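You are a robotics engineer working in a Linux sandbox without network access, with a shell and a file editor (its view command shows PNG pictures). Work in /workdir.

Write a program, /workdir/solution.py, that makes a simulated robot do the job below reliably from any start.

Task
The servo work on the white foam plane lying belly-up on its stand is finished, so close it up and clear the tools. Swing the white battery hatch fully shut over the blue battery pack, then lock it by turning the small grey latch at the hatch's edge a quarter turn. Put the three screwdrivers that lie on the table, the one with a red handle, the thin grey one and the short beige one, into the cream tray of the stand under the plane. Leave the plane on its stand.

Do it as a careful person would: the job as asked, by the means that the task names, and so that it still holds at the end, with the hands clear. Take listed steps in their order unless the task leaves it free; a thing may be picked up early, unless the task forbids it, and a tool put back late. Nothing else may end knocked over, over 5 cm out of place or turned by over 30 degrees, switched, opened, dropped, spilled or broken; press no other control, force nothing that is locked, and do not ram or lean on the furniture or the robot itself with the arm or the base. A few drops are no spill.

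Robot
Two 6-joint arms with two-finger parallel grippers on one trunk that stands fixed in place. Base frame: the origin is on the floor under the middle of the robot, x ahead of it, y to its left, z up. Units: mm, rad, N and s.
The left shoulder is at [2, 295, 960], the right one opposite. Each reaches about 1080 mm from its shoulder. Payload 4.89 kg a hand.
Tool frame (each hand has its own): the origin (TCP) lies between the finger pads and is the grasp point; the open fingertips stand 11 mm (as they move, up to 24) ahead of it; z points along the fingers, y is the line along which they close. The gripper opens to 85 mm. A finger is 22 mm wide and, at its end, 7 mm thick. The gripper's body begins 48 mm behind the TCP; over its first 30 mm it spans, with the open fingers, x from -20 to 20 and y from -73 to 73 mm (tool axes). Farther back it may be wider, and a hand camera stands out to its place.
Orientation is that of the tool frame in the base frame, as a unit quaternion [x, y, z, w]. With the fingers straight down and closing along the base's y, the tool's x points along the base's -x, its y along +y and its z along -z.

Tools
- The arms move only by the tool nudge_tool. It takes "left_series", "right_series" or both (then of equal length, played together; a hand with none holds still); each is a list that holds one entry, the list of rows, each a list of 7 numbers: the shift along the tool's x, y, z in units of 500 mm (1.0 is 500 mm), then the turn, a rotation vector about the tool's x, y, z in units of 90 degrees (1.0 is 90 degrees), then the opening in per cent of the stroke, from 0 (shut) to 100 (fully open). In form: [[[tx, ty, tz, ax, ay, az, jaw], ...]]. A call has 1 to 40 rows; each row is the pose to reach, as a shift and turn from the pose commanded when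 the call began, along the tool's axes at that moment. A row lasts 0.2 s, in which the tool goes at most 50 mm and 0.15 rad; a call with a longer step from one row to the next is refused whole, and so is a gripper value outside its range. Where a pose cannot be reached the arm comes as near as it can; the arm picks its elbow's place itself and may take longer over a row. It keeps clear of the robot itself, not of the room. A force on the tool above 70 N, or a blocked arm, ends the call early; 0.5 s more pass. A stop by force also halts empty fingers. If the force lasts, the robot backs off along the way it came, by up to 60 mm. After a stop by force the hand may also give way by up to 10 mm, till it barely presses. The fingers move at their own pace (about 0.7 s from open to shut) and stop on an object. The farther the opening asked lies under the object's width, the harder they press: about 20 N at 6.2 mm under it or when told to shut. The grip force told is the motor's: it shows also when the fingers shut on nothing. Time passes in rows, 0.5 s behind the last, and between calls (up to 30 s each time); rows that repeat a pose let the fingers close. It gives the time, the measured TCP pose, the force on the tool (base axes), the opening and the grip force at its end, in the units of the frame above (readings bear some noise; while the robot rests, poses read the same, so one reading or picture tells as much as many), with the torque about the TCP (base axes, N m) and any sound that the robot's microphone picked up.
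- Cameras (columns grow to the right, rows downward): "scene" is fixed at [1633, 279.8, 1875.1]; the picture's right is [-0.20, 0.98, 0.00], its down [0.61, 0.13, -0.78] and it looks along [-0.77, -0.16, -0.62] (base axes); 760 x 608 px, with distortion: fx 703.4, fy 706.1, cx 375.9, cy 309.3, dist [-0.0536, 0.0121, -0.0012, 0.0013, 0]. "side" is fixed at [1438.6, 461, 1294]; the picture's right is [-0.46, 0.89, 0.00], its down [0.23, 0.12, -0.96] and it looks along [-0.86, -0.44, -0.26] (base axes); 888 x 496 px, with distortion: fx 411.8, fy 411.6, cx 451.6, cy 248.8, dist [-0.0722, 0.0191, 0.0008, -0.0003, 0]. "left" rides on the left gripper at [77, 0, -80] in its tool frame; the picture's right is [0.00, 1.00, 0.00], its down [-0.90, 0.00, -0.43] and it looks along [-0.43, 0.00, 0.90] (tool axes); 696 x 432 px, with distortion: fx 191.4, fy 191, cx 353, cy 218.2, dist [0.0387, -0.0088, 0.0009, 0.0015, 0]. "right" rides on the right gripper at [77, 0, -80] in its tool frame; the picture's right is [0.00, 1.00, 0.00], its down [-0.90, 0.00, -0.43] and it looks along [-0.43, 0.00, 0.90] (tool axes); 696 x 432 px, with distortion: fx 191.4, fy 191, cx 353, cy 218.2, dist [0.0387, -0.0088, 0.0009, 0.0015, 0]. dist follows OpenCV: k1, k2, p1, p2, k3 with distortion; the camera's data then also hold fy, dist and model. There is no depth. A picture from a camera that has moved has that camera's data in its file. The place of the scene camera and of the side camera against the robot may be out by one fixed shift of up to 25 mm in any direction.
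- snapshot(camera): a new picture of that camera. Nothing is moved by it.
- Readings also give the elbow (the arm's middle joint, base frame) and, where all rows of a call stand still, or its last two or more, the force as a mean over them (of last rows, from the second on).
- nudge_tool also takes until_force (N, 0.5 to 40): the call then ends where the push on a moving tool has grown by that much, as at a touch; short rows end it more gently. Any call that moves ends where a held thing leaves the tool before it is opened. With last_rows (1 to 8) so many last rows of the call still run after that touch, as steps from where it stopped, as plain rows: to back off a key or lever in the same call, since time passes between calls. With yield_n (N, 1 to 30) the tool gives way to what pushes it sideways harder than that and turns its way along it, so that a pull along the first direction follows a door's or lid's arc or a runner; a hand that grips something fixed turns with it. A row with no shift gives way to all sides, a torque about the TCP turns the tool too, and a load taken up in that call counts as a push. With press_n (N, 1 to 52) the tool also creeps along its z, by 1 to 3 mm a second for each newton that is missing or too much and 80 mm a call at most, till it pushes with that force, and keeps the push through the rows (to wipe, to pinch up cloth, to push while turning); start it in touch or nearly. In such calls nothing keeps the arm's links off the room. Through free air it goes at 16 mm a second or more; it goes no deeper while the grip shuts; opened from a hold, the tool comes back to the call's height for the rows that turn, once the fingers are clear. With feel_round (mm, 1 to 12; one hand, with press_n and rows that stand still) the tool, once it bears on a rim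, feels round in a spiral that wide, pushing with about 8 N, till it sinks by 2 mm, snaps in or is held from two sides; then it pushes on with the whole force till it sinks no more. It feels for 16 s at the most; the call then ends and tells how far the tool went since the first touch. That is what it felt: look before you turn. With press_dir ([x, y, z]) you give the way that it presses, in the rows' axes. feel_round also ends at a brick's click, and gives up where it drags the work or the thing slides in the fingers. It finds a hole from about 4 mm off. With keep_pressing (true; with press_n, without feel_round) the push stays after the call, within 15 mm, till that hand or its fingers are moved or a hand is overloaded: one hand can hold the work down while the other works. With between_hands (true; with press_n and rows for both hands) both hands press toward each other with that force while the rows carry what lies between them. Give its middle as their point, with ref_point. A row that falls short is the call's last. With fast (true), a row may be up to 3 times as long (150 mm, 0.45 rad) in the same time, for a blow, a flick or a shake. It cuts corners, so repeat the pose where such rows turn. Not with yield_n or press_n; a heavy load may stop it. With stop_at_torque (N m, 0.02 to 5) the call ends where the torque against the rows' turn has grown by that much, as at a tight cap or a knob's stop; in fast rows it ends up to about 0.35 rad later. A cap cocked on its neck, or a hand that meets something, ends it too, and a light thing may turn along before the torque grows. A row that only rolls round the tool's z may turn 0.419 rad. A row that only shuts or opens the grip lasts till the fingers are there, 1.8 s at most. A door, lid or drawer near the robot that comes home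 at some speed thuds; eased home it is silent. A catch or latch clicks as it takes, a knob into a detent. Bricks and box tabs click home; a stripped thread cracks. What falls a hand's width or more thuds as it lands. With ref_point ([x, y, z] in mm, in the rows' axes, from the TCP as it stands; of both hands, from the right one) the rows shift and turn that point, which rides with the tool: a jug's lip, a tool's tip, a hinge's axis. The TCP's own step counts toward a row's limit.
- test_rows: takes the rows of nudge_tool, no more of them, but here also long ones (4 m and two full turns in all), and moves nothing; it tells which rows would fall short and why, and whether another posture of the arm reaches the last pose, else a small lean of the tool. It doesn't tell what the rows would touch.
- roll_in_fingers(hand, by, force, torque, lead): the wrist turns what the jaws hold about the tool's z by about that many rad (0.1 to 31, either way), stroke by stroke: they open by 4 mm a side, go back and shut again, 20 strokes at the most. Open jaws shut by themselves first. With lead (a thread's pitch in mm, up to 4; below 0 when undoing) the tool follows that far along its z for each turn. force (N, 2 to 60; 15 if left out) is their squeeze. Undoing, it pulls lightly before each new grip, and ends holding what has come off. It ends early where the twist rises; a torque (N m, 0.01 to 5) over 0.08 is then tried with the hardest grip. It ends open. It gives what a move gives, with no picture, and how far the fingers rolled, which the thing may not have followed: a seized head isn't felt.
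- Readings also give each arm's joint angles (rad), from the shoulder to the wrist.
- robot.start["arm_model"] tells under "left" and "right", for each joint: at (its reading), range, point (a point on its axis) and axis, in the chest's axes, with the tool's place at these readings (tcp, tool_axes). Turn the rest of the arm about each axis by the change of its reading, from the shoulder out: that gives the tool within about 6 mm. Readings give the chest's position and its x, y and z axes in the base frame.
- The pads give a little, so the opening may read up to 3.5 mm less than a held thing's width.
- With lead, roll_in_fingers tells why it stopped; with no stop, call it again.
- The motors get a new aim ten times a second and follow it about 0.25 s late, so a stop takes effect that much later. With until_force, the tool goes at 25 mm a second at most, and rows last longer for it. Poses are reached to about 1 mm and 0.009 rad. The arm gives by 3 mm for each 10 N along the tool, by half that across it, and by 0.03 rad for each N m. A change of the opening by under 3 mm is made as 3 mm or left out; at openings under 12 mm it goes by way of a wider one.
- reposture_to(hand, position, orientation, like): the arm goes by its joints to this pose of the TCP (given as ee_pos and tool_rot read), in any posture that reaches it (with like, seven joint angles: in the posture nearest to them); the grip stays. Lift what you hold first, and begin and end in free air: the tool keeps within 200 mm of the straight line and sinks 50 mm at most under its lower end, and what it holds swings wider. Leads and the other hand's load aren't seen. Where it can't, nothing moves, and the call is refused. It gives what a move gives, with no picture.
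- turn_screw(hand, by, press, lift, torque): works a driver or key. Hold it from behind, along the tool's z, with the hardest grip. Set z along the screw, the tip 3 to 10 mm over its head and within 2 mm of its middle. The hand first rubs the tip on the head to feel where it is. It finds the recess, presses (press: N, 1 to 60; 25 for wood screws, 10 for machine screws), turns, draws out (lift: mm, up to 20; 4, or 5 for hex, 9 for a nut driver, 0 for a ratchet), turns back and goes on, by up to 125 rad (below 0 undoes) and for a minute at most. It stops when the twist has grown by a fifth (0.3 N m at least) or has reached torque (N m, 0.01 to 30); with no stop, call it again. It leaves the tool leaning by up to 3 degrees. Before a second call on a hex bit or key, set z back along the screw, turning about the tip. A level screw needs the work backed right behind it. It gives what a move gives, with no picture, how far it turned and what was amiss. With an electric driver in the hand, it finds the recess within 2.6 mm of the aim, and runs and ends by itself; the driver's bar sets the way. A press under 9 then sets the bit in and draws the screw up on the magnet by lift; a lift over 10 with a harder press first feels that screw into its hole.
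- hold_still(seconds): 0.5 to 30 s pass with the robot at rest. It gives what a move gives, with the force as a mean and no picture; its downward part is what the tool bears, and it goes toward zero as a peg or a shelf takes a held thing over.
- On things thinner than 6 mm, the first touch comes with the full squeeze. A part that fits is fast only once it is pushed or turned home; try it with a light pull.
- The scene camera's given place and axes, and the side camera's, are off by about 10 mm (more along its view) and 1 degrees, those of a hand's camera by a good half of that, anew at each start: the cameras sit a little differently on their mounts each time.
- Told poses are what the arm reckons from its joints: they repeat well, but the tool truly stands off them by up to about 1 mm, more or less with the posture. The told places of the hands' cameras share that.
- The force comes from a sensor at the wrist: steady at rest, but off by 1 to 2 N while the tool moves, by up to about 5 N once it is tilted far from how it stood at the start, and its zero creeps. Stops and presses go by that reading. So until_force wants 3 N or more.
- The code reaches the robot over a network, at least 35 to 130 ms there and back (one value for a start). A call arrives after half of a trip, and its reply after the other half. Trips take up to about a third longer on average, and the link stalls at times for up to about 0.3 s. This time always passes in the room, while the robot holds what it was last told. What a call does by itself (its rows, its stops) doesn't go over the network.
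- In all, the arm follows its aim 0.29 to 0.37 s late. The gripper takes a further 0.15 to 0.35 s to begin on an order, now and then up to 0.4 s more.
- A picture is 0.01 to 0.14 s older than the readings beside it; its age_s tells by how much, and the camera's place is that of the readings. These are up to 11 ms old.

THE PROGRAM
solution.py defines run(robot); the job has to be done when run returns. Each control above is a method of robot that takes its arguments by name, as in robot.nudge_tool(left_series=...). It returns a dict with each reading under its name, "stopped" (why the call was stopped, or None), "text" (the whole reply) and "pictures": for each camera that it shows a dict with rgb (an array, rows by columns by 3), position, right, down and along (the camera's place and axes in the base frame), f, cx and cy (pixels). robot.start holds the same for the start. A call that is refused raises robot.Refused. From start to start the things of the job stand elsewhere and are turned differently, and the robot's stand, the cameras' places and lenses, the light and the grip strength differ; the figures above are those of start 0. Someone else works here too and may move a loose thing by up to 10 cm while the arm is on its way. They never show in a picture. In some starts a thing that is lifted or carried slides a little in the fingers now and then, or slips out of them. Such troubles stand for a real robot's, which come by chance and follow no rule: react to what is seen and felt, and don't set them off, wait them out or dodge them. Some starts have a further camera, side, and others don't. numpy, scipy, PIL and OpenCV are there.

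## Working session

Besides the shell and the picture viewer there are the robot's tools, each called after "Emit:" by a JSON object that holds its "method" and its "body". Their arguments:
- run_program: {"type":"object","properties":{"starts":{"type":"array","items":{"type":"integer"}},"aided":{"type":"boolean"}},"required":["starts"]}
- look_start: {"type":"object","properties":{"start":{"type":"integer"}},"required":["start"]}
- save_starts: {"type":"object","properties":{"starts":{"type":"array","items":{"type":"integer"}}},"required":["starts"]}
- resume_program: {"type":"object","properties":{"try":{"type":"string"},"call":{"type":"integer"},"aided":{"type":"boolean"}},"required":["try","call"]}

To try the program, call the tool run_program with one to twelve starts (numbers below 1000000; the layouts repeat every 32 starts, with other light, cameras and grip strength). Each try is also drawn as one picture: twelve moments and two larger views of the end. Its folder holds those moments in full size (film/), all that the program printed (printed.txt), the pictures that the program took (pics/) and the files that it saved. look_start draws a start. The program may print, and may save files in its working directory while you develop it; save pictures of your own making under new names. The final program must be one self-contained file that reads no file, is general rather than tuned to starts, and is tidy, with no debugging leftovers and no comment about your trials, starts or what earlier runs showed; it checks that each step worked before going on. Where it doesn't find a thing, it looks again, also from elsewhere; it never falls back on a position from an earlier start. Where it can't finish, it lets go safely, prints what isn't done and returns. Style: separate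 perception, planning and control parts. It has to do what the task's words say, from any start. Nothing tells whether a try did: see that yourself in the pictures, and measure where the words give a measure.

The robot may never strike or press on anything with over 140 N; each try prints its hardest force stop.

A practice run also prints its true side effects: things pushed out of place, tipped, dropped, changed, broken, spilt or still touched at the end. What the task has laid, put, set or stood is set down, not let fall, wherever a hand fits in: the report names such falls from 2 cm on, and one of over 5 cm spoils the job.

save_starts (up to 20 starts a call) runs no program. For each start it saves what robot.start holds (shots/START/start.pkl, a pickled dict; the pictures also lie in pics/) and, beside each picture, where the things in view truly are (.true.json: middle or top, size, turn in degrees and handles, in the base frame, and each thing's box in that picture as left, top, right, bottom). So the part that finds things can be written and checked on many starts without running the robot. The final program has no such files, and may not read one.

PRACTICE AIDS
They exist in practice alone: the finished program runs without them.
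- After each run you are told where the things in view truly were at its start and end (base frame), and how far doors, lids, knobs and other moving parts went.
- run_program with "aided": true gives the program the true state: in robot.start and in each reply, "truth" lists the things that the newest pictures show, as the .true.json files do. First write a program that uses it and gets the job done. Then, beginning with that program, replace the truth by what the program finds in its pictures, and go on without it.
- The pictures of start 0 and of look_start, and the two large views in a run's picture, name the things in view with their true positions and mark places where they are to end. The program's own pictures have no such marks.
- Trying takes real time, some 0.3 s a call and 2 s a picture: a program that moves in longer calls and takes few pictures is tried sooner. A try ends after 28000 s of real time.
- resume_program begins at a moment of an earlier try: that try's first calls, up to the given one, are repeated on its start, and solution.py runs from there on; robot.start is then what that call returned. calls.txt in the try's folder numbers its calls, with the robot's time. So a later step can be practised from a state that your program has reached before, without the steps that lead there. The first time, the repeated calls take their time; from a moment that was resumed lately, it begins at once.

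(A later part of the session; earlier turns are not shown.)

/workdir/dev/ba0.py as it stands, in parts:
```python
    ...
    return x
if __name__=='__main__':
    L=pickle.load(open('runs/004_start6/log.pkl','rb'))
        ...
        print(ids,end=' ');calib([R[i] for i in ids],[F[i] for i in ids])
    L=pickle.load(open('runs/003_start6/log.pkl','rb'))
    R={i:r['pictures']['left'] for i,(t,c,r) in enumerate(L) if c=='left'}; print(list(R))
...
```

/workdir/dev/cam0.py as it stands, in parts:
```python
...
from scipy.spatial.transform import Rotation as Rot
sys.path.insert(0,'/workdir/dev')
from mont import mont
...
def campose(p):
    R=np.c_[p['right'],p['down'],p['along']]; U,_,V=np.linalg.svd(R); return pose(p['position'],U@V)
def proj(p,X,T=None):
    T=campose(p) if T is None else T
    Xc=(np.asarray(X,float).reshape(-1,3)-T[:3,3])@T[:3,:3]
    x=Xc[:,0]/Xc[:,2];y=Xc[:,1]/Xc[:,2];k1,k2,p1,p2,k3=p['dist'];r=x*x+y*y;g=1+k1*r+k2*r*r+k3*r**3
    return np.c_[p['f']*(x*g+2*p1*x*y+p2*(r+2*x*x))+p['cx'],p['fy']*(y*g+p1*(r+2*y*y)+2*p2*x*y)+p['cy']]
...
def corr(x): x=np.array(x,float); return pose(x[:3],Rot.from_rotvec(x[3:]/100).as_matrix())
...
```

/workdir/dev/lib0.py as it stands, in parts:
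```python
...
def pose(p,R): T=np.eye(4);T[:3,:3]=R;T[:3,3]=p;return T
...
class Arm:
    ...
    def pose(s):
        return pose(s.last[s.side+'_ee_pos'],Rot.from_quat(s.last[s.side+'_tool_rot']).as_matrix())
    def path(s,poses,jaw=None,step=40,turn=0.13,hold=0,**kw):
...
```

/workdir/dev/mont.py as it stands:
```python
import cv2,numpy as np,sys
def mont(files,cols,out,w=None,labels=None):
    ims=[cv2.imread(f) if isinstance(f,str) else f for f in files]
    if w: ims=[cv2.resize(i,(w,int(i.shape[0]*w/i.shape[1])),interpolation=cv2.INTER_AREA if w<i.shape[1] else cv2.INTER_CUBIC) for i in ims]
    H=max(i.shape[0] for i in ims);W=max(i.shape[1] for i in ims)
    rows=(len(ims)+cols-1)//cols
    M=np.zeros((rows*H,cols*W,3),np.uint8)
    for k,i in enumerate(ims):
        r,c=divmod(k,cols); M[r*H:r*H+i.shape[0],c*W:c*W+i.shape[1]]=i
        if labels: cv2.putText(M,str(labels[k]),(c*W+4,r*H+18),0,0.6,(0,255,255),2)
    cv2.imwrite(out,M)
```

View /workdir/out/a.png

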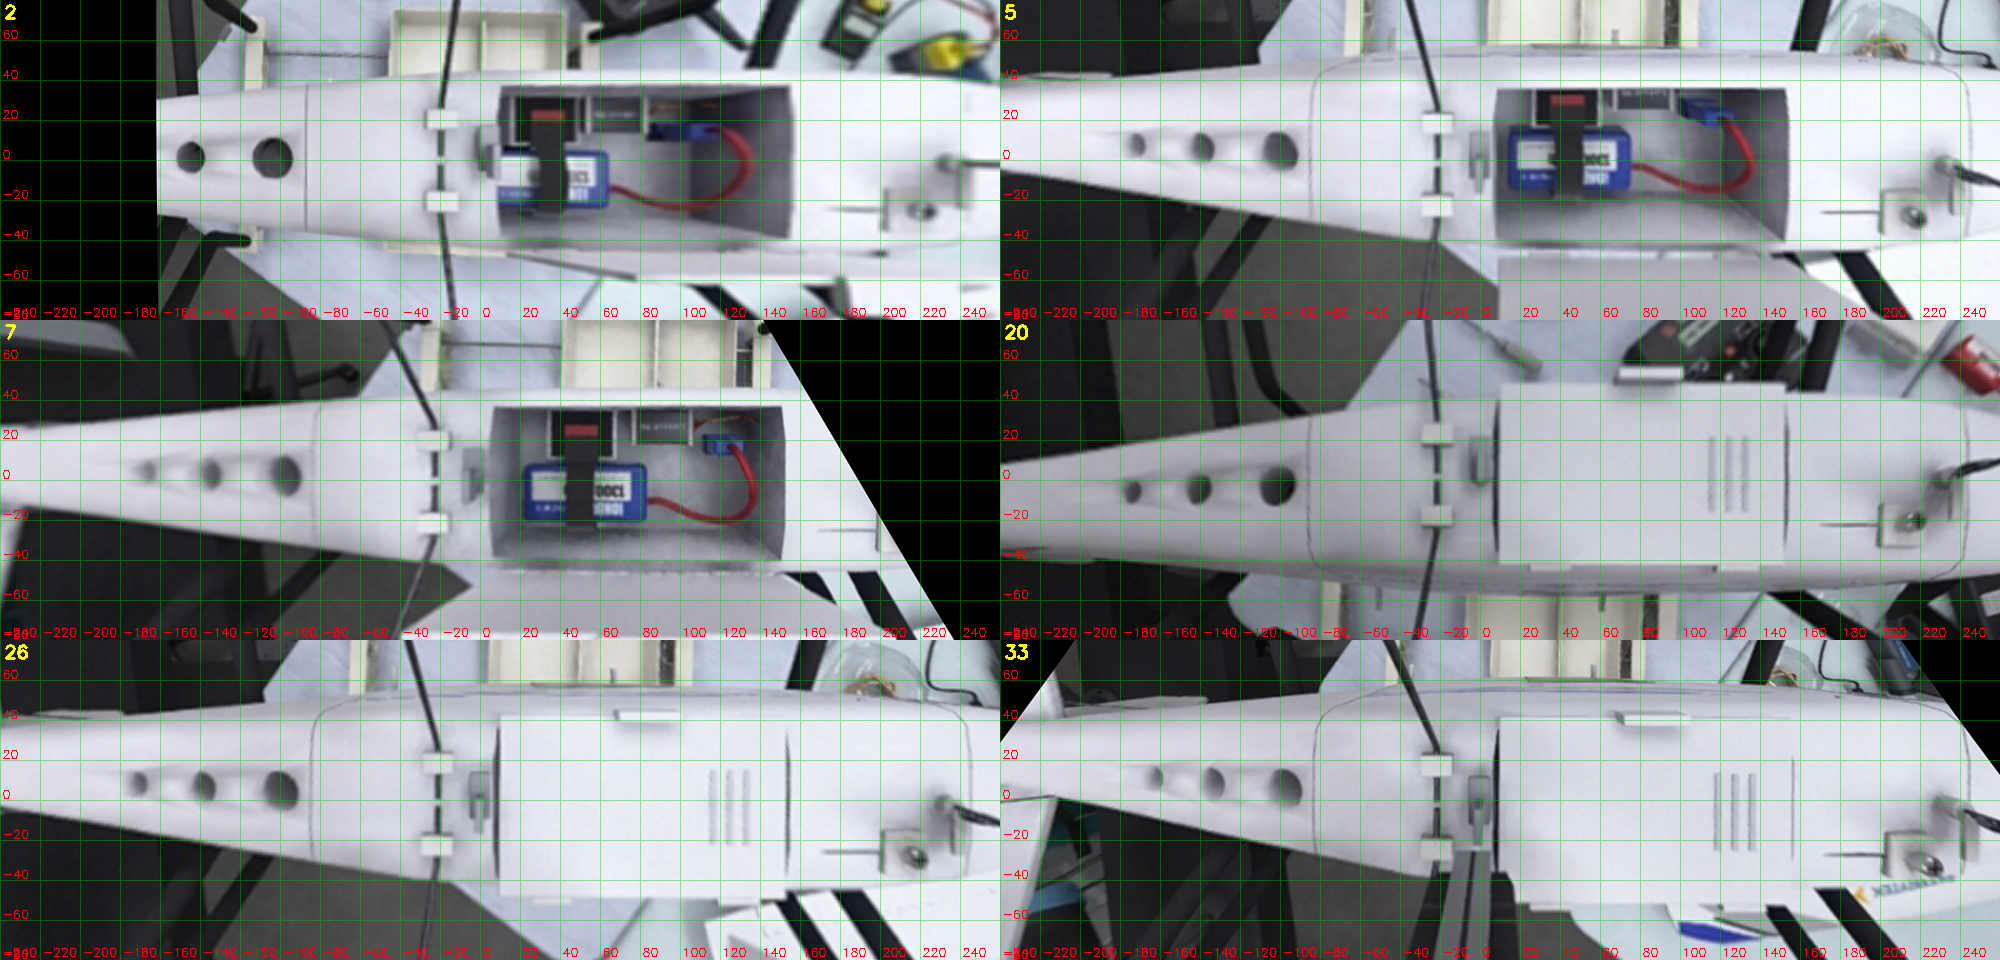

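View /workdir/out/b.png

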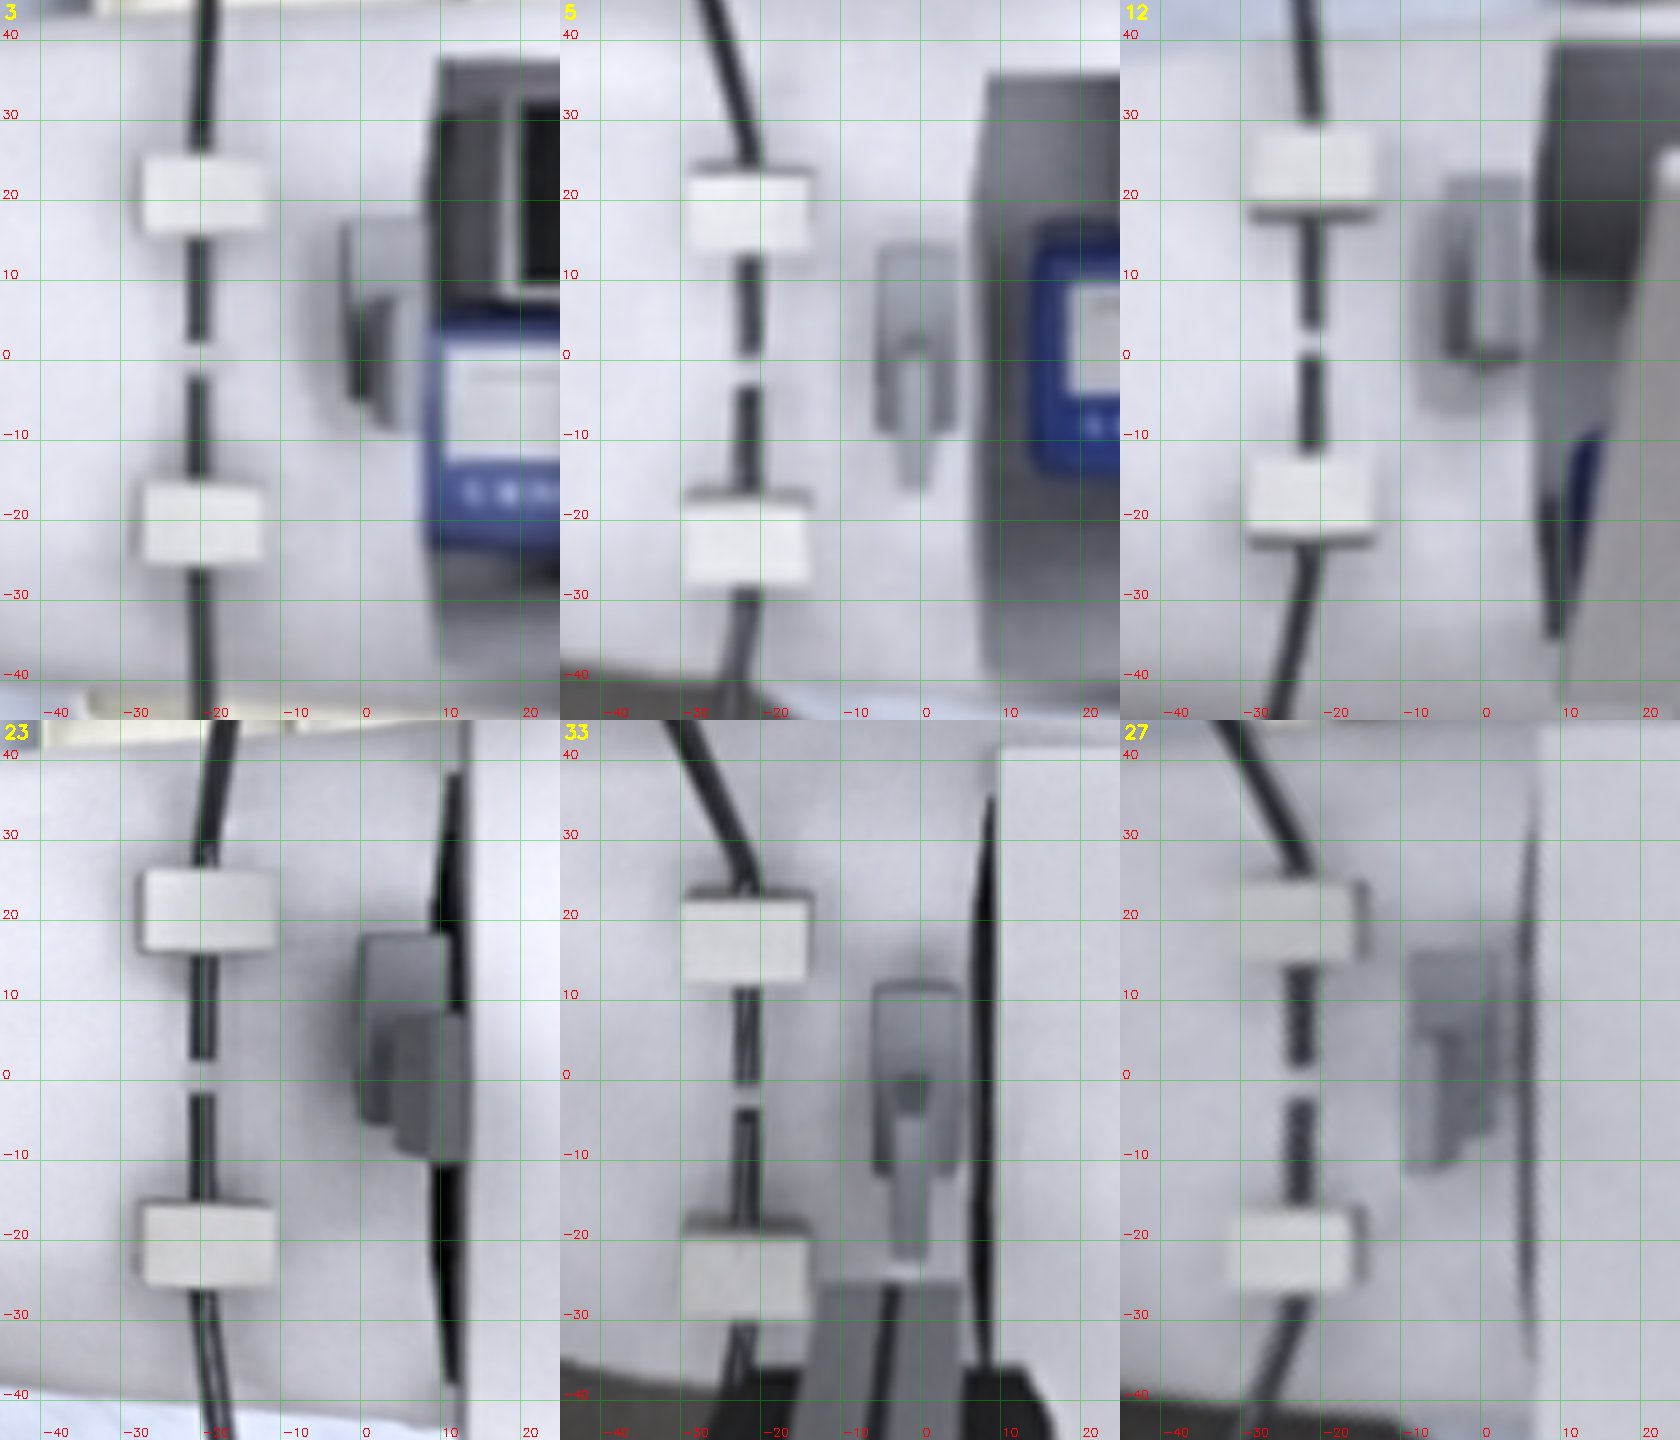

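```bash
cd /workdir; cat > dev/t.py <<'E'
from cam0 import *
L=pickle.load(open('runs/004_start6/log.pkl','rb'))
R={i:r['pictures']['right'] for i,(t,c,r) in enumerate(L) if c=='right'}
print(list(R))
C=corr([ 7.91,-2.96,8.39,-0.16,0.35,-0.61])
d=pickle.load(open('shots/6/start.pkl','rb'))
for s in range(4):
  d=pickle.load(open(f'shots/{s}/start.pkl','rb'))
  for c in ('left','right'):
    M=np.linalg.inv(pose(d[c+'_ee_pos'],Rot.from_quat(d[c+'_tool_rot']).as_matrix()))@campose(d['pictures'][c]); print(np.round(M[:3,3],2),np.round(M[:3,2],4))
a=np.arctan2(0.4284,0.9036)
M=pose([77,0,-80],np.c_[[0,1,0],[-np.cos(a),0,-np.sin(a)],[-np.sin(a),0,np.cos(a)]])
ims=[]
for i,op,z in [(3,85.3,11),(42,60,19.5),(40,29.9,23.3),(33,0,24)]:
    p=R[i]; k=4; im=cv2.resize((255*(p['rgb'][...,::-1]/255.)**0.6).astype(np.uint8),None,fx=k,fy=k,interpolation=cv2.INTER_CUBIC)
    for sg in (1,-1):
        X=np.array([[x,sg*(op/2+y),z+dz] for x in (-11,11) for y in (0,7) for dz in (0,-37.5)])
        for u in proj(p,X,M@C): cv2.circle(im,tuple(np.round((u+.5)*k-.5).astype(int)),2,(0,0,255),-1)
    ims.append(im[250*k:400*k,150*k:530*k])
mont(ims,1,'out/a.png',1200)
E
python3 dev/t.py
```

```text
[0, 1, 2, 3, 4, 5, 6, 7, 8, 9, 10, 11, 12, 13, 14, 20, 21, 22, 23, 24, 25, 26, 27, 28, 29, 30, 31, 32, 33, 34, 37, 38, 39, 40, 41, 42]
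[ 76.8   0.7 -81.2] [-4.286e-01 -1.000e-04  9.035e-01]
[ 77.   -0.1 -80.1] [-4.279e-01  2.000e-04  9.038e-01]
[ 7.67e+01 -8.00e-02 -8.09e+01] [-0.4303  0.0016  0.9027]
[ 76.9   0.4 -79.9] [-4.301e-01 -3.000e-04  9.028e-01]
[ 77.3  -0.2 -80.7] [-0.4297 -0.0014  0.903 ]
[ 76.64  -0.36 -80.15] [-0.4292 -0.0019  0.9032]
[ 77.4   0.1 -80.5] [-0.4301  0.0012  0.9028]
[ 76.96  -0.25 -80.05] [-0.4302  0.001   0.9027]
```

View /workdir/out/a.png

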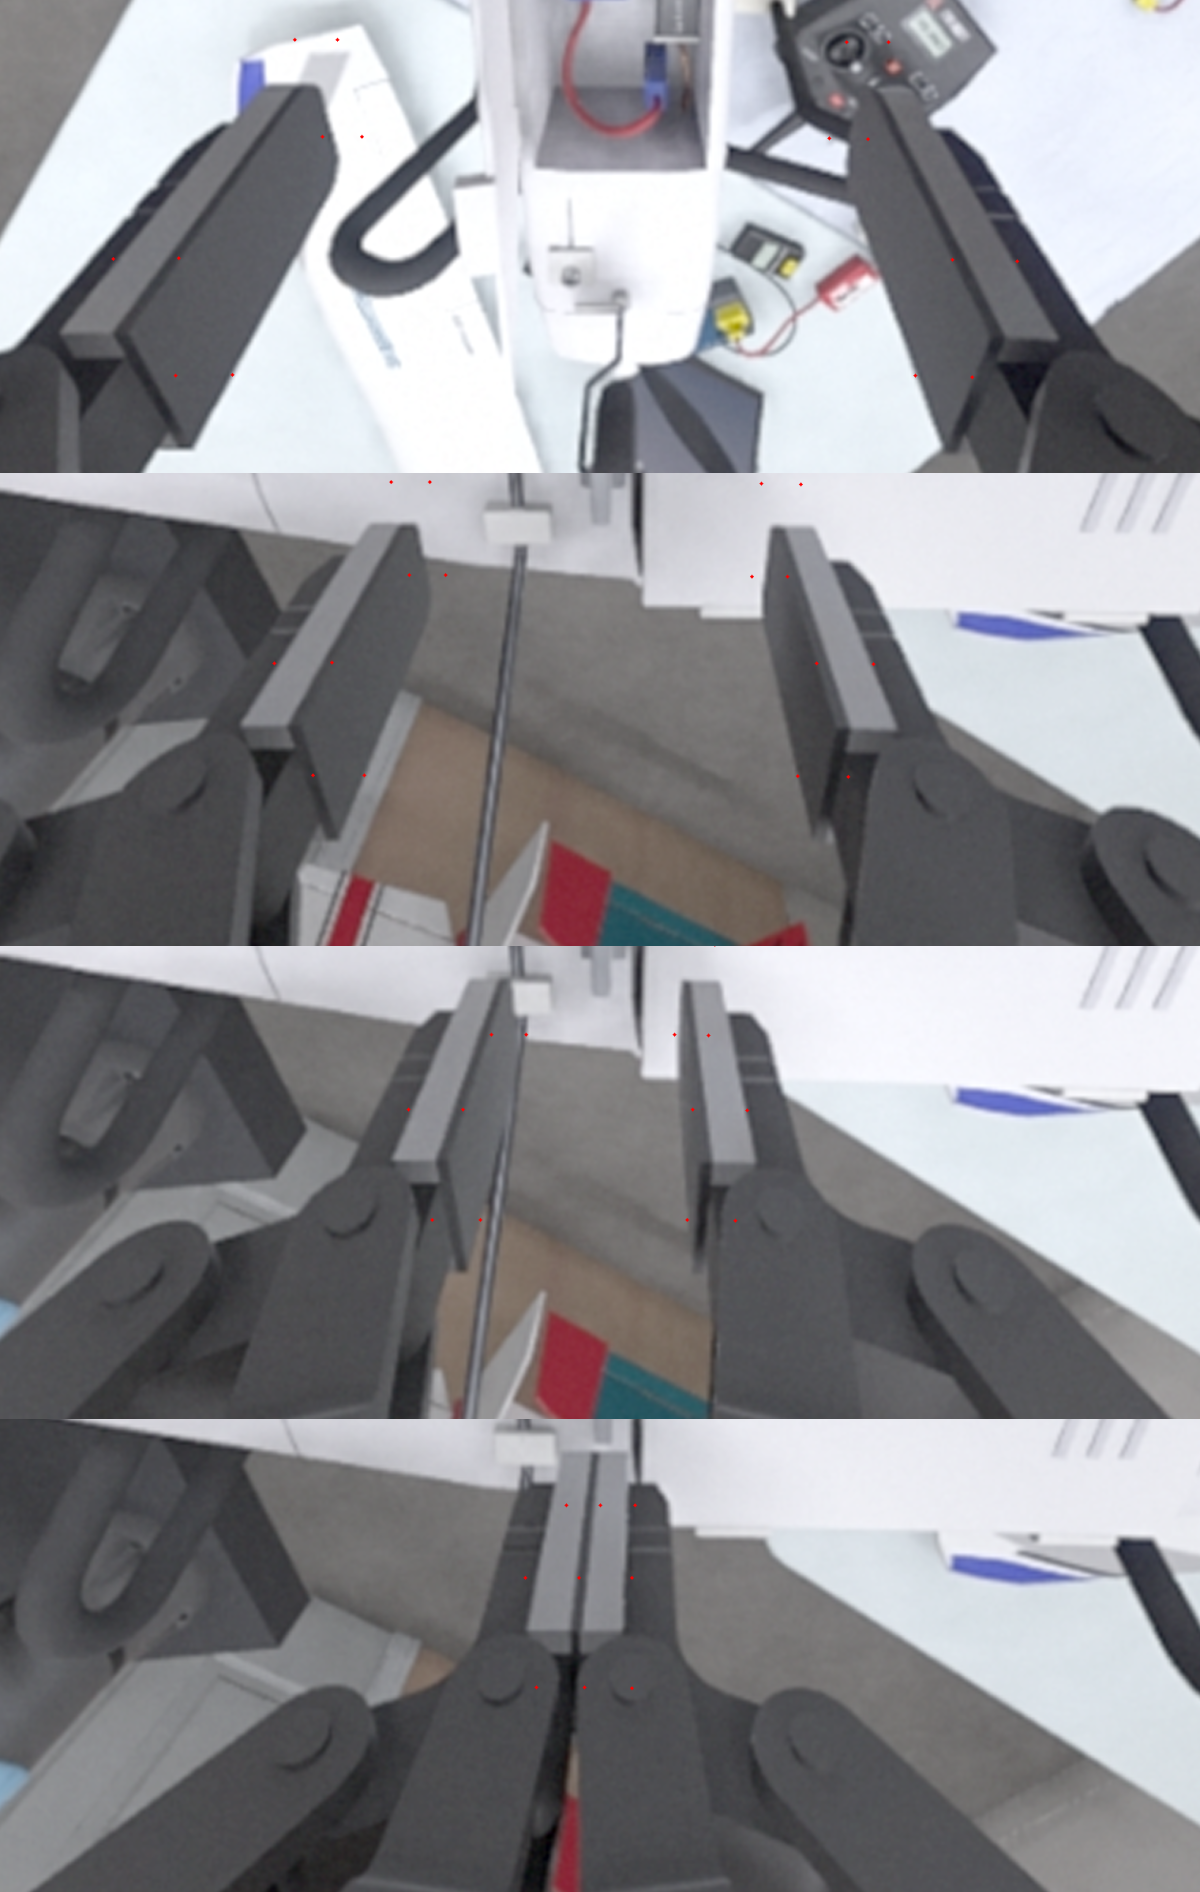

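```bash
mkdir -p /workdir/src; cd /workdir; cat > src/a_geom.py <<'E'
import itertools

import cv2
import numpy as np
from scipy.optimize import least_squares
from scipy.spatial.transform import Rotation


# ======================================================================== geometry

def unit(v):
    v = np.asarray(v, float)
    return v / np.linalg.norm(v, axis=-1, keepdims=True)


def pose(position=(0, 0, 0), rotation=None):
    """A 4 x 4 pose; a stack of positions and rotations gives a stack of poses."""
    position = np.asarray(position, float)
    out = np.zeros(position.shape[:-1] + (4, 4))
    out[..., :3, :3] = np.eye(3) if rotation is None else rotation
    out[..., :3, 3] = position
    out[..., 3, 3] = 1
    return out


def turned(axes, *degrees):
    """The rotation by these angles about the named axes, each carried along by those before it."""
    return Rotation.from_euler(axes.upper(), degrees, degrees=True).as_matrix().reshape(3, 3)


def displaced(steps):
    """Poses from rows of a shift (mm) and a rotation vector (degrees)."""
    steps = np.asarray(steps, float)
    return pose(steps[..., :3], Rotation.from_rotvec(np.radians(steps[..., 3:])).as_matrix())


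def apply(poses, points):
    """The points, given in the frame of each pose, in the frame that the poses are given in."""
    points = np.asarray(points, float)
    shift = poses[..., :3, 3] if points.ndim == 1 else poses[..., None, :3, 3]
    return points @ np.swapaxes(poses[..., :3, :3], -1, -2) + shift


def heading(frame):
    """Direction of a frame's x axis on the floor plan, in degrees."""
    return np.degrees(np.arctan2(frame[1, 0], frame[0, 0]))


def wrapped(degrees):
    return (degrees + 180) % 360 - 180


def fingers_down(yaw, pitch=0.0, roll=0.0):
    """Tool rotation with the fingers down and its x along yaw, then tipped about its y and its x."""
    return turned("zxyx"[:2], yaw, 180) @ turned("yx", pitch, roll)
E
cat > src/b_view.py <<'E'


# ======================================================================== perception: pictures

class View:
    """A picture with the place that it was taken from."""

    def __init__(self, picture):
        self.rgb = np.asarray(picture["rgb"], np.float32)
        self.focal = np.array([picture["f"], picture.get("fy", picture["f"])])
        self.centre = np.array([picture["cx"], picture["cy"]])
        self.dist = np.asarray(picture.get("dist", np.zeros(5)), float)
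        axes = Rotation.from_matrix(np.column_stack([picture[k] for k in ("right", "down", "along")]))
        self.told = pose(picture["position"], axes.as_matrix())
        self.pose = self.told
        grey = self.rgb.mean(axis=2)
        self.light = grey / max(np.percentile(grey, 90), 1.0)
        self.clear = np.ones(grey.shape, np.float32)
        self._blurred = {}

    def pixels(self, local):
        """Pixel places of points in the camera's frame; those out of its field land off the picture."""
        depth = np.maximum(local[..., 2], 1e-3)
        x, y = np.clip(local[..., 0] / depth, -2.2, 2.2), np.clip(local[..., 1] / depth, -1.5, 1.5)
        k1, k2, p1, p2, k3 = self.dist
        r2 = x * x + y * y
        gain = 1 + r2 * (k1 + r2 * (k2 + r2 * k3))
        u = self.focal[0] * (x * gain + 2 * p1 * x * y + p2 * (r2 + 2 * x * x)) + self.centre[0]
        v = self.focal[1] * (y * gain + 2 * p2 * x * y + p1 * (r2 + 2 * y * y)) + self.centre[1]
        return np.where(r2 < 4.6, u, -9).astype(np.float32), v.astype(np.float32)

    def project(self, frames, points):
        return self.pixels(apply(np.linalg.inv(self.pose) @ frames, points))

    def rays(self, pixels):
        """Directions, in the camera's frame and with z = 1, of the rays through these pixels."""
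        matrix = np.array([[self.focal[0], 0, self.centre[0]], [0, self.focal[1], self.centre[1]], [0, 0, 1]])
        flat = cv2.undistortPoints(np.asarray(pixels, float).reshape(-1, 1, 2), matrix, self.dist)[:, 0]
        return np.column_stack([flat, np.ones(len(flat))])

    def blurred(self, sigma):
        """Lightness, smoothed; NaN where the robot's own fingers are in the way."""
        if sigma not in self._blurred:
            smooth = cv2.GaussianBlur(self.light, (0, 0), sigma)
            self._blurred[sigma] = np.where(self.clear > 0, smooth, np.nan).astype(np.float32)
        return self._blurred[sigma]


def sample(image, u, v):
    return cv2.remap(image, u, v, cv2.INTER_LINEAR, borderMode=cv2.BORDER_CONSTANT, borderValue=(np.nan,) * 3)


class Outline:
    """Edges of a thing in its own frame: points, each with the direction in which it gets lighter."""

    def __init__(self):
        self.points, self.lighter = np.zeros((0, 3)), np.zeros((0, 3))

    def add(self, points, lighter):
        self.points = np.vstack([self.points, points])
        self.lighter = np.vstack([self.lighter, np.broadcast_to(unit(lighter), np.shape(points))])
        return self

    def edge(self, start, end, lighter, count):
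        return self.add(np.linspace(start, end, count), lighter)

    def line(self, start, end, across, count):
        """A dark line; across reaches from its middle to one side."""
        across = np.asarray(across, float)
        return self.edge(start + across, end + across, across, count).edge(start - across, end - across, -across, count)

    def ring(self, centre, first, second, count, sign=1):
        """An ellipse with these half axes, darker inside (or lighter, with sign -1)."""
        angles = np.arange(count)[:, None] * 2 * np.pi / count
        spokes = np.cos(angles) * first + np.sin(angles) * second
        return self.add(centre + spokes, sign * spokes)

    def contrasts(self, view, frames, reach, sigma):
        """For each frame and point, how much lighter the lighter side is; NaN where it is not in view."""
        image = view.blurred(sigma)
        both = np.vstack([self.points + reach * self.lighter, self.points - reach * self.lighter])
        values = sample(image, *view.project(frames, both))
        return values[:, :len(self.points)] - values[:, len(self.points):]

    def score(self, views, frames, reach, sigma, full=0.25):
        """How well the edges show in the views with the thing at each of the frames, from -1 to 1."""
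        return np.mean([np.nan_to_num(np.tanh(self.contrasts(view, frames, reach, sigma) / full)).mean(axis=1)
                        for view in views], axis=0)


def climb(score, frame, spread, rounds=12, tries=120):
    """The frame near the given one that scores best; spread is the search's width in mm and degrees."""
    random = np.random.default_rng(0)
    mean, shape = np.zeros(6), np.diag(np.asarray(spread, float))
    for _ in range(rounds):
        steps = mean + random.normal(size=(tries, len(shape))) @ shape
        steps[0] = mean
        best = steps[np.argsort(-score(frame @ displaced(steps)))[:tries // 8]]
        shape = np.linalg.qr(np.vstack([0.75 * (best - mean) / np.sqrt(len(best)), 0.55 * shape]), mode="r")
        mean = best.mean(axis=0)
    frame = frame @ displaced(mean)
    return frame, float(score(frame[None])[0])
E
cat > dev/padfit.py <<'E'
import sys,pickle,json,glob
sys.path.insert(0,'/workdir/dev')
for f in ('a_geom','b_view'): exec(open(f'/workdir/src/{f}.py').read())
from mont import mont
a=np.arctan2(0.4290,0.9033)
MOUNT=pose([77,0,-80],np.c_[[0,1,0],[-np.cos(a),0,-np.sin(a)],[-np.sin(a),0,np.cos(a)]])
def loadrun(d,cam):
    out={}
    for f in sorted(glob.glob(f'{d}/pics/*_{cam}.png')):
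        p=json.load(open(f[:-3]+'json')); p['rgb']=cv2.imread(f)[...,::-1].copy(); out[int(f.split('/')[-1].split('_')[0])]=p
    return out
def pads(op=85.3,tip=11):
    o=Outline()
    for s in (1,-1):
        o.edge((-11,s*op/2,tip-30),(-11,s*op/2,tip-5),(-1,-s,0),14)
        o.edge((-7,s*op/2,tip),(7,s*op/2,tip),(0,-s*.5,1),8)
        o.edge((11,s*(op/2+7.5),tip-12),(11,s*(op/2+7.5),tip-5),(1,s,0),4)
        o.edge((10.1,s*(op/2+1),tip-0.9),(10.1,s*(op/2+6.5),tip-0.9),(1,0,1),5)
    return o
if __name__=='__main__':
  ims=[]
  for run,cam,ids in (('runs/004_start6','right',[2,4,6,9,11,13,16,25,27]),('runs/003_start6','left',[2,20,28,30,32,35,37,39])):
    R=loadrun(run,cam); V=[View(R[i]) for i in ids]
    v=View(R[ids[0]]); v.light=np.mean([x.light for x in V],0); v.pose=np.eye(4)
    O=pads(); tool=np.linalg.inv(MOUNT)
    g=np.array(list(itertools.product(np.arange(-20,21,2),np.arange(-20,21,2),np.arange(-30,31,2),[0],[0],[0])),float)
    F=tool@displaced(g); s=O.score([v],F,2,1.5); f=F[s.argmax()]; print(g[s.argmax()],s.max())
    f,s=climb(lambda F:O.score([v],F,0.5,0.7,0.4),f,[1,1,1,0,0,0]); print(s,np.linalg.inv(f)[:3,3])
    k=6; im=cv2.resize(np.clip(255*v.light**0.6,0,255).astype(np.uint8),None,fx=k,fy=k,interpolation=cv2.INTER_CUBIC); im=cv2.cvtColor(im,cv2.COLOR_GRAY2BGR)
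    X=np.vstack([O.points]+[[[x,sg*(42.65+y),11+dz] for x in (-11,11) for y in (0,7.5) for dz in (0,-37.5)] for sg in (1,-1)])
    for u in zip(*v.project(f,X)): cv2.circle(im,tuple(np.round((np.array(u)+.5)*k-.5).astype(int)),2,(0,0,255),-1)
    ims.append(im[250*k:400*k,160*k:490*k])
  mont(ims,1,'out/a.png')
E
python3 dev/padfit.py
```

```text
[  0.  -8. -16.   0.   0.   0.] 0.8871635
0.5431400537490845 [ 76.04644728   8.49603364 -63.39769368]
[-2. -4. -2.  0.  0.  0.] 0.90316075
0.49904128909111023 [ 78.60226224   3.29103302 -76.89858683]
```

View /workdir/out/a.png

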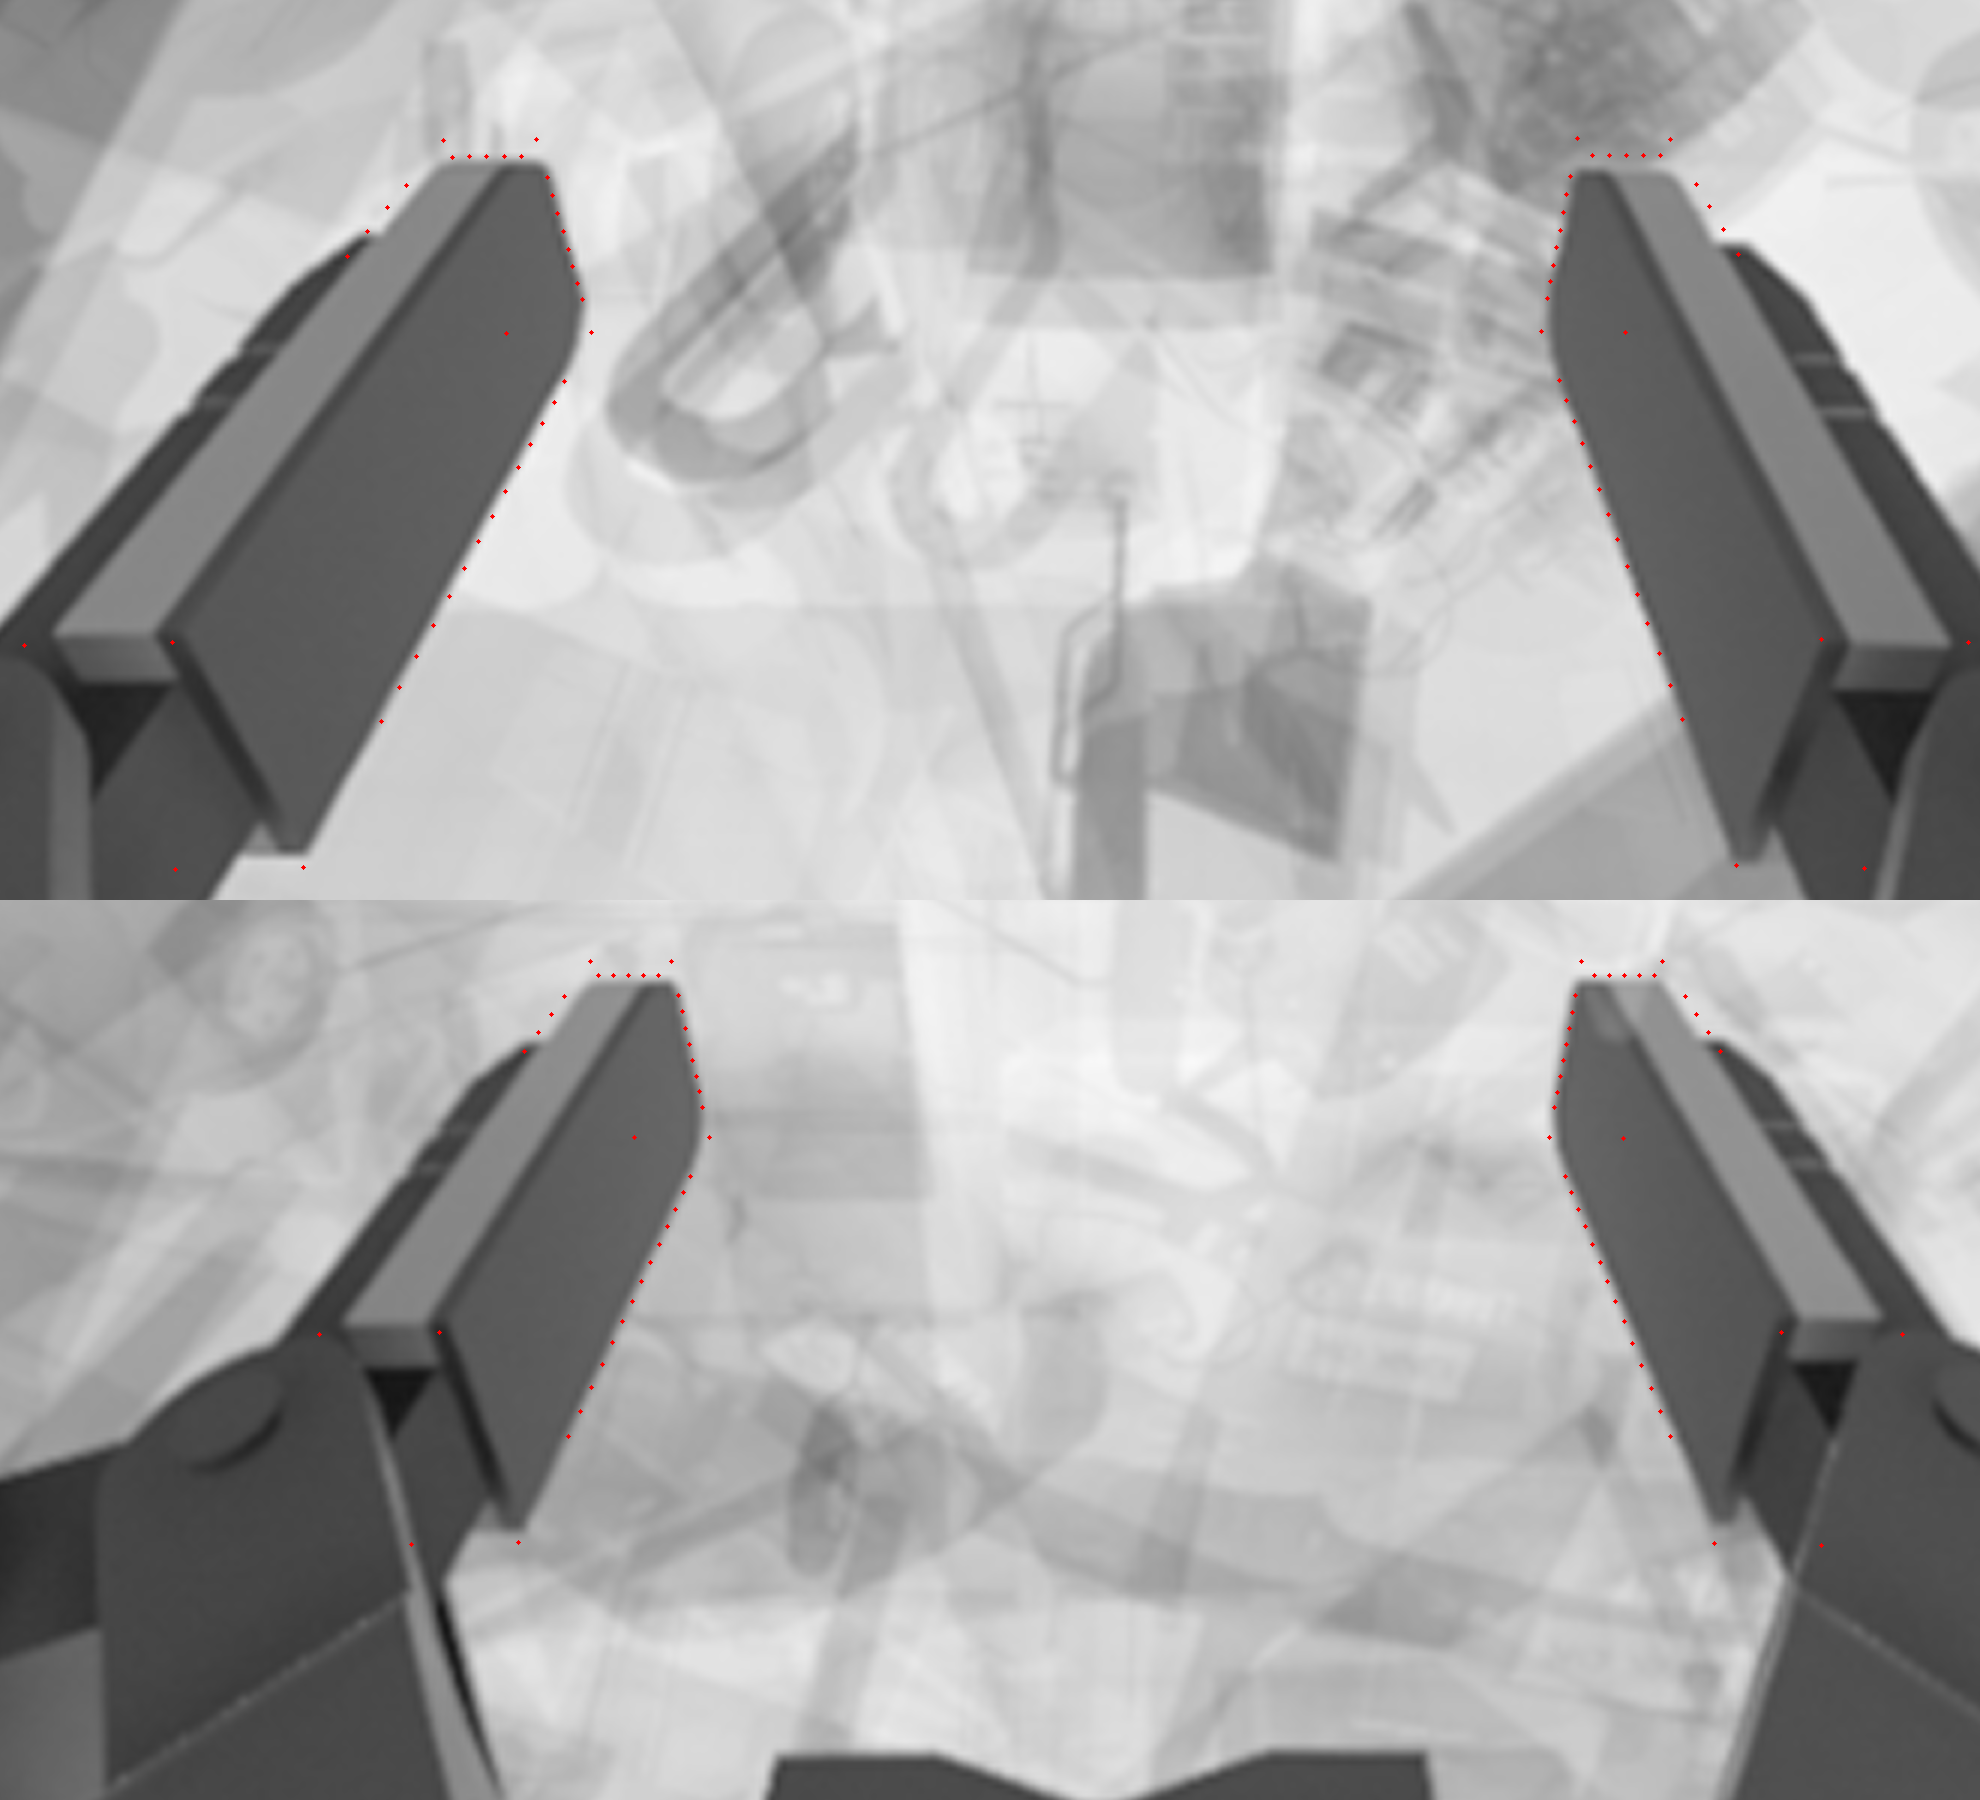

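```bash
cd /workdir; cat > dev/t.py <<'E'
from padfit import *
import re
np.set_printoptions(suppress=True,linewidth=200,precision=3)
def fk(m,q):
    T=np.eye(4)
    for p,a,d in zip(m['point'],m['axis'],np.array(q)-m['at']):
        R=Rotation.from_rotvec(np.array(a)*d).as_matrix(); T=T@pose(np.array(p)-R@p,R)
    return T@pose(m['tcp'],np.array(m['tool_axes']).T)
Ms=[];Ns=[]
for s in range(32):
  d=pickle.load(open(f'shots/{s}/start.pkl','rb'))
  for c in ('left','right'):
    T=pose(d[c+'_ee_pos'],Rotation.from_quat(d[c+'_tool_rot']).as_matrix()); V=View(d['pictures'][c]).told
    M=np.linalg.inv(T)@V; Ms.append(np.r_[M[:3,3],M[:3,2]])
    T=pose([0,0,960])@fk(d['arm_model'][c],d['arm_model'][c]['at']); M=np.linalg.inv(T)@V; Ns.append(np.r_[M[:3,3],M[:3,2]])
print(np.mean(Ms,0),np.std(Ms,0)); print(np.mean(Ns,0),np.std(Ns,0))
d=pickle.load(open(f'shots/6/start.pkl','rb'))
R=loadrun('runs/004_start6','right')
tools=[(View(R[i]).told@np.linalg.inv(MOUNT))[:3,3] for i in R]
for l in open('runs/004_start6/printed.txt').readlines()[:14]:
    m=re.match(r'right t (\S+) pos (\[.*?\]) want (\[.*?\]).* q (\[.*?\])',l)
    if m:
        p=np.array(eval(m[2])); q=eval(m[4]); w=np.array(m[3][1:-1].split(),float)
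        t=min(tools,key=lambda t:np.linalg.norm(t-p))
        print(m[1],'read-want',p-w,'cam-read',t-p,'fk-read',(pose([0,0,960])@fk(d['arm_model']['right'],q))[:3,3]-p)
E
python3 dev/t.py
```

```text
[ 76.988   0.05  -80.401  -0.43   -0.      0.903] [0.303 0.302 0.506 0.001 0.001 0.   ]
[ 76.993   0.035 -80.403  -0.43   -0.      0.903] [0.291 0.28  0.497 0.001 0.001 0.   ]
1.7 read-want [0.6 0.5 0.2] cam-read [ 0.601  0.355 -0.096] fk-read [-0.006 -0.741  0.634]
3.1 read-want [-0.8  0.4 -0.1] cam-read [ 1.094  0.055 -0.466] fk-read [ 0.163 -0.046 -0.068]
4.3 read-want [-0.1 -0.9 -0.2] cam-read [0.373 0.145 0.078] fk-read [-0.213 -0.115  0.762]
5.5 read-want [-23.8   3.4   7. ] cam-read [-0.715  0.256  0.322] fk-read [-0.748  0.47   0.968]
7.7 read-want [-0.4  0.4  0.3] cam-read [ 0.004 -0.218  0.097] fk-read [ 0.655 -0.327 -0.016]
9.8 read-want [ 0.1 -0.1  0. ] cam-read [ 0.104 -0.084  0.13 ] fk-read [ 0.495 -0.562 -0.835]
12.0 read-want [-0.6  0.1 -0.3] cam-read [-0.018  0.085  0.273] fk-read [ 0.188 -0.037  0.189]
13.4 read-want [-0.1 -1.1 -0.4] cam-read [-0.26  -0.224  0.323] fk-read [-0.135 -0.409  0.947]
14.3 read-want [ 19.6  -5.9 -10.3] cam-read [-0.08   0.223 -0.041] fk-read [-0.012  0.885  0.034]
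16.9 read-want [-0.7  0.3 -0.3] cam-read [-0.198  0.186 -0.078] fk-read [-0.312 -0.054  0.131]
20.3 read-want [0.2 0.1 0.4] cam-read [ 0.143 -0.006  0.048] fk-read [ 0.182 -0.031  0.746]
22.9 read-want [ 0.7 -0.5 -0.8] cam-read [0.085 0.272 0.431] fk-read [ 0.249 -0.154 -0.106]
24.6 read-want [-0.6  0.   0.2] cam-read [0.041 0.342 0.135] fk-read [ 0.062 -0.042 -0.129]
26.4 read-want [-0.1 -0.4  0.9] cam-read [ 0.257  0.228 -0.055] fk-read [ 0.104  0.717 -0.324]
```

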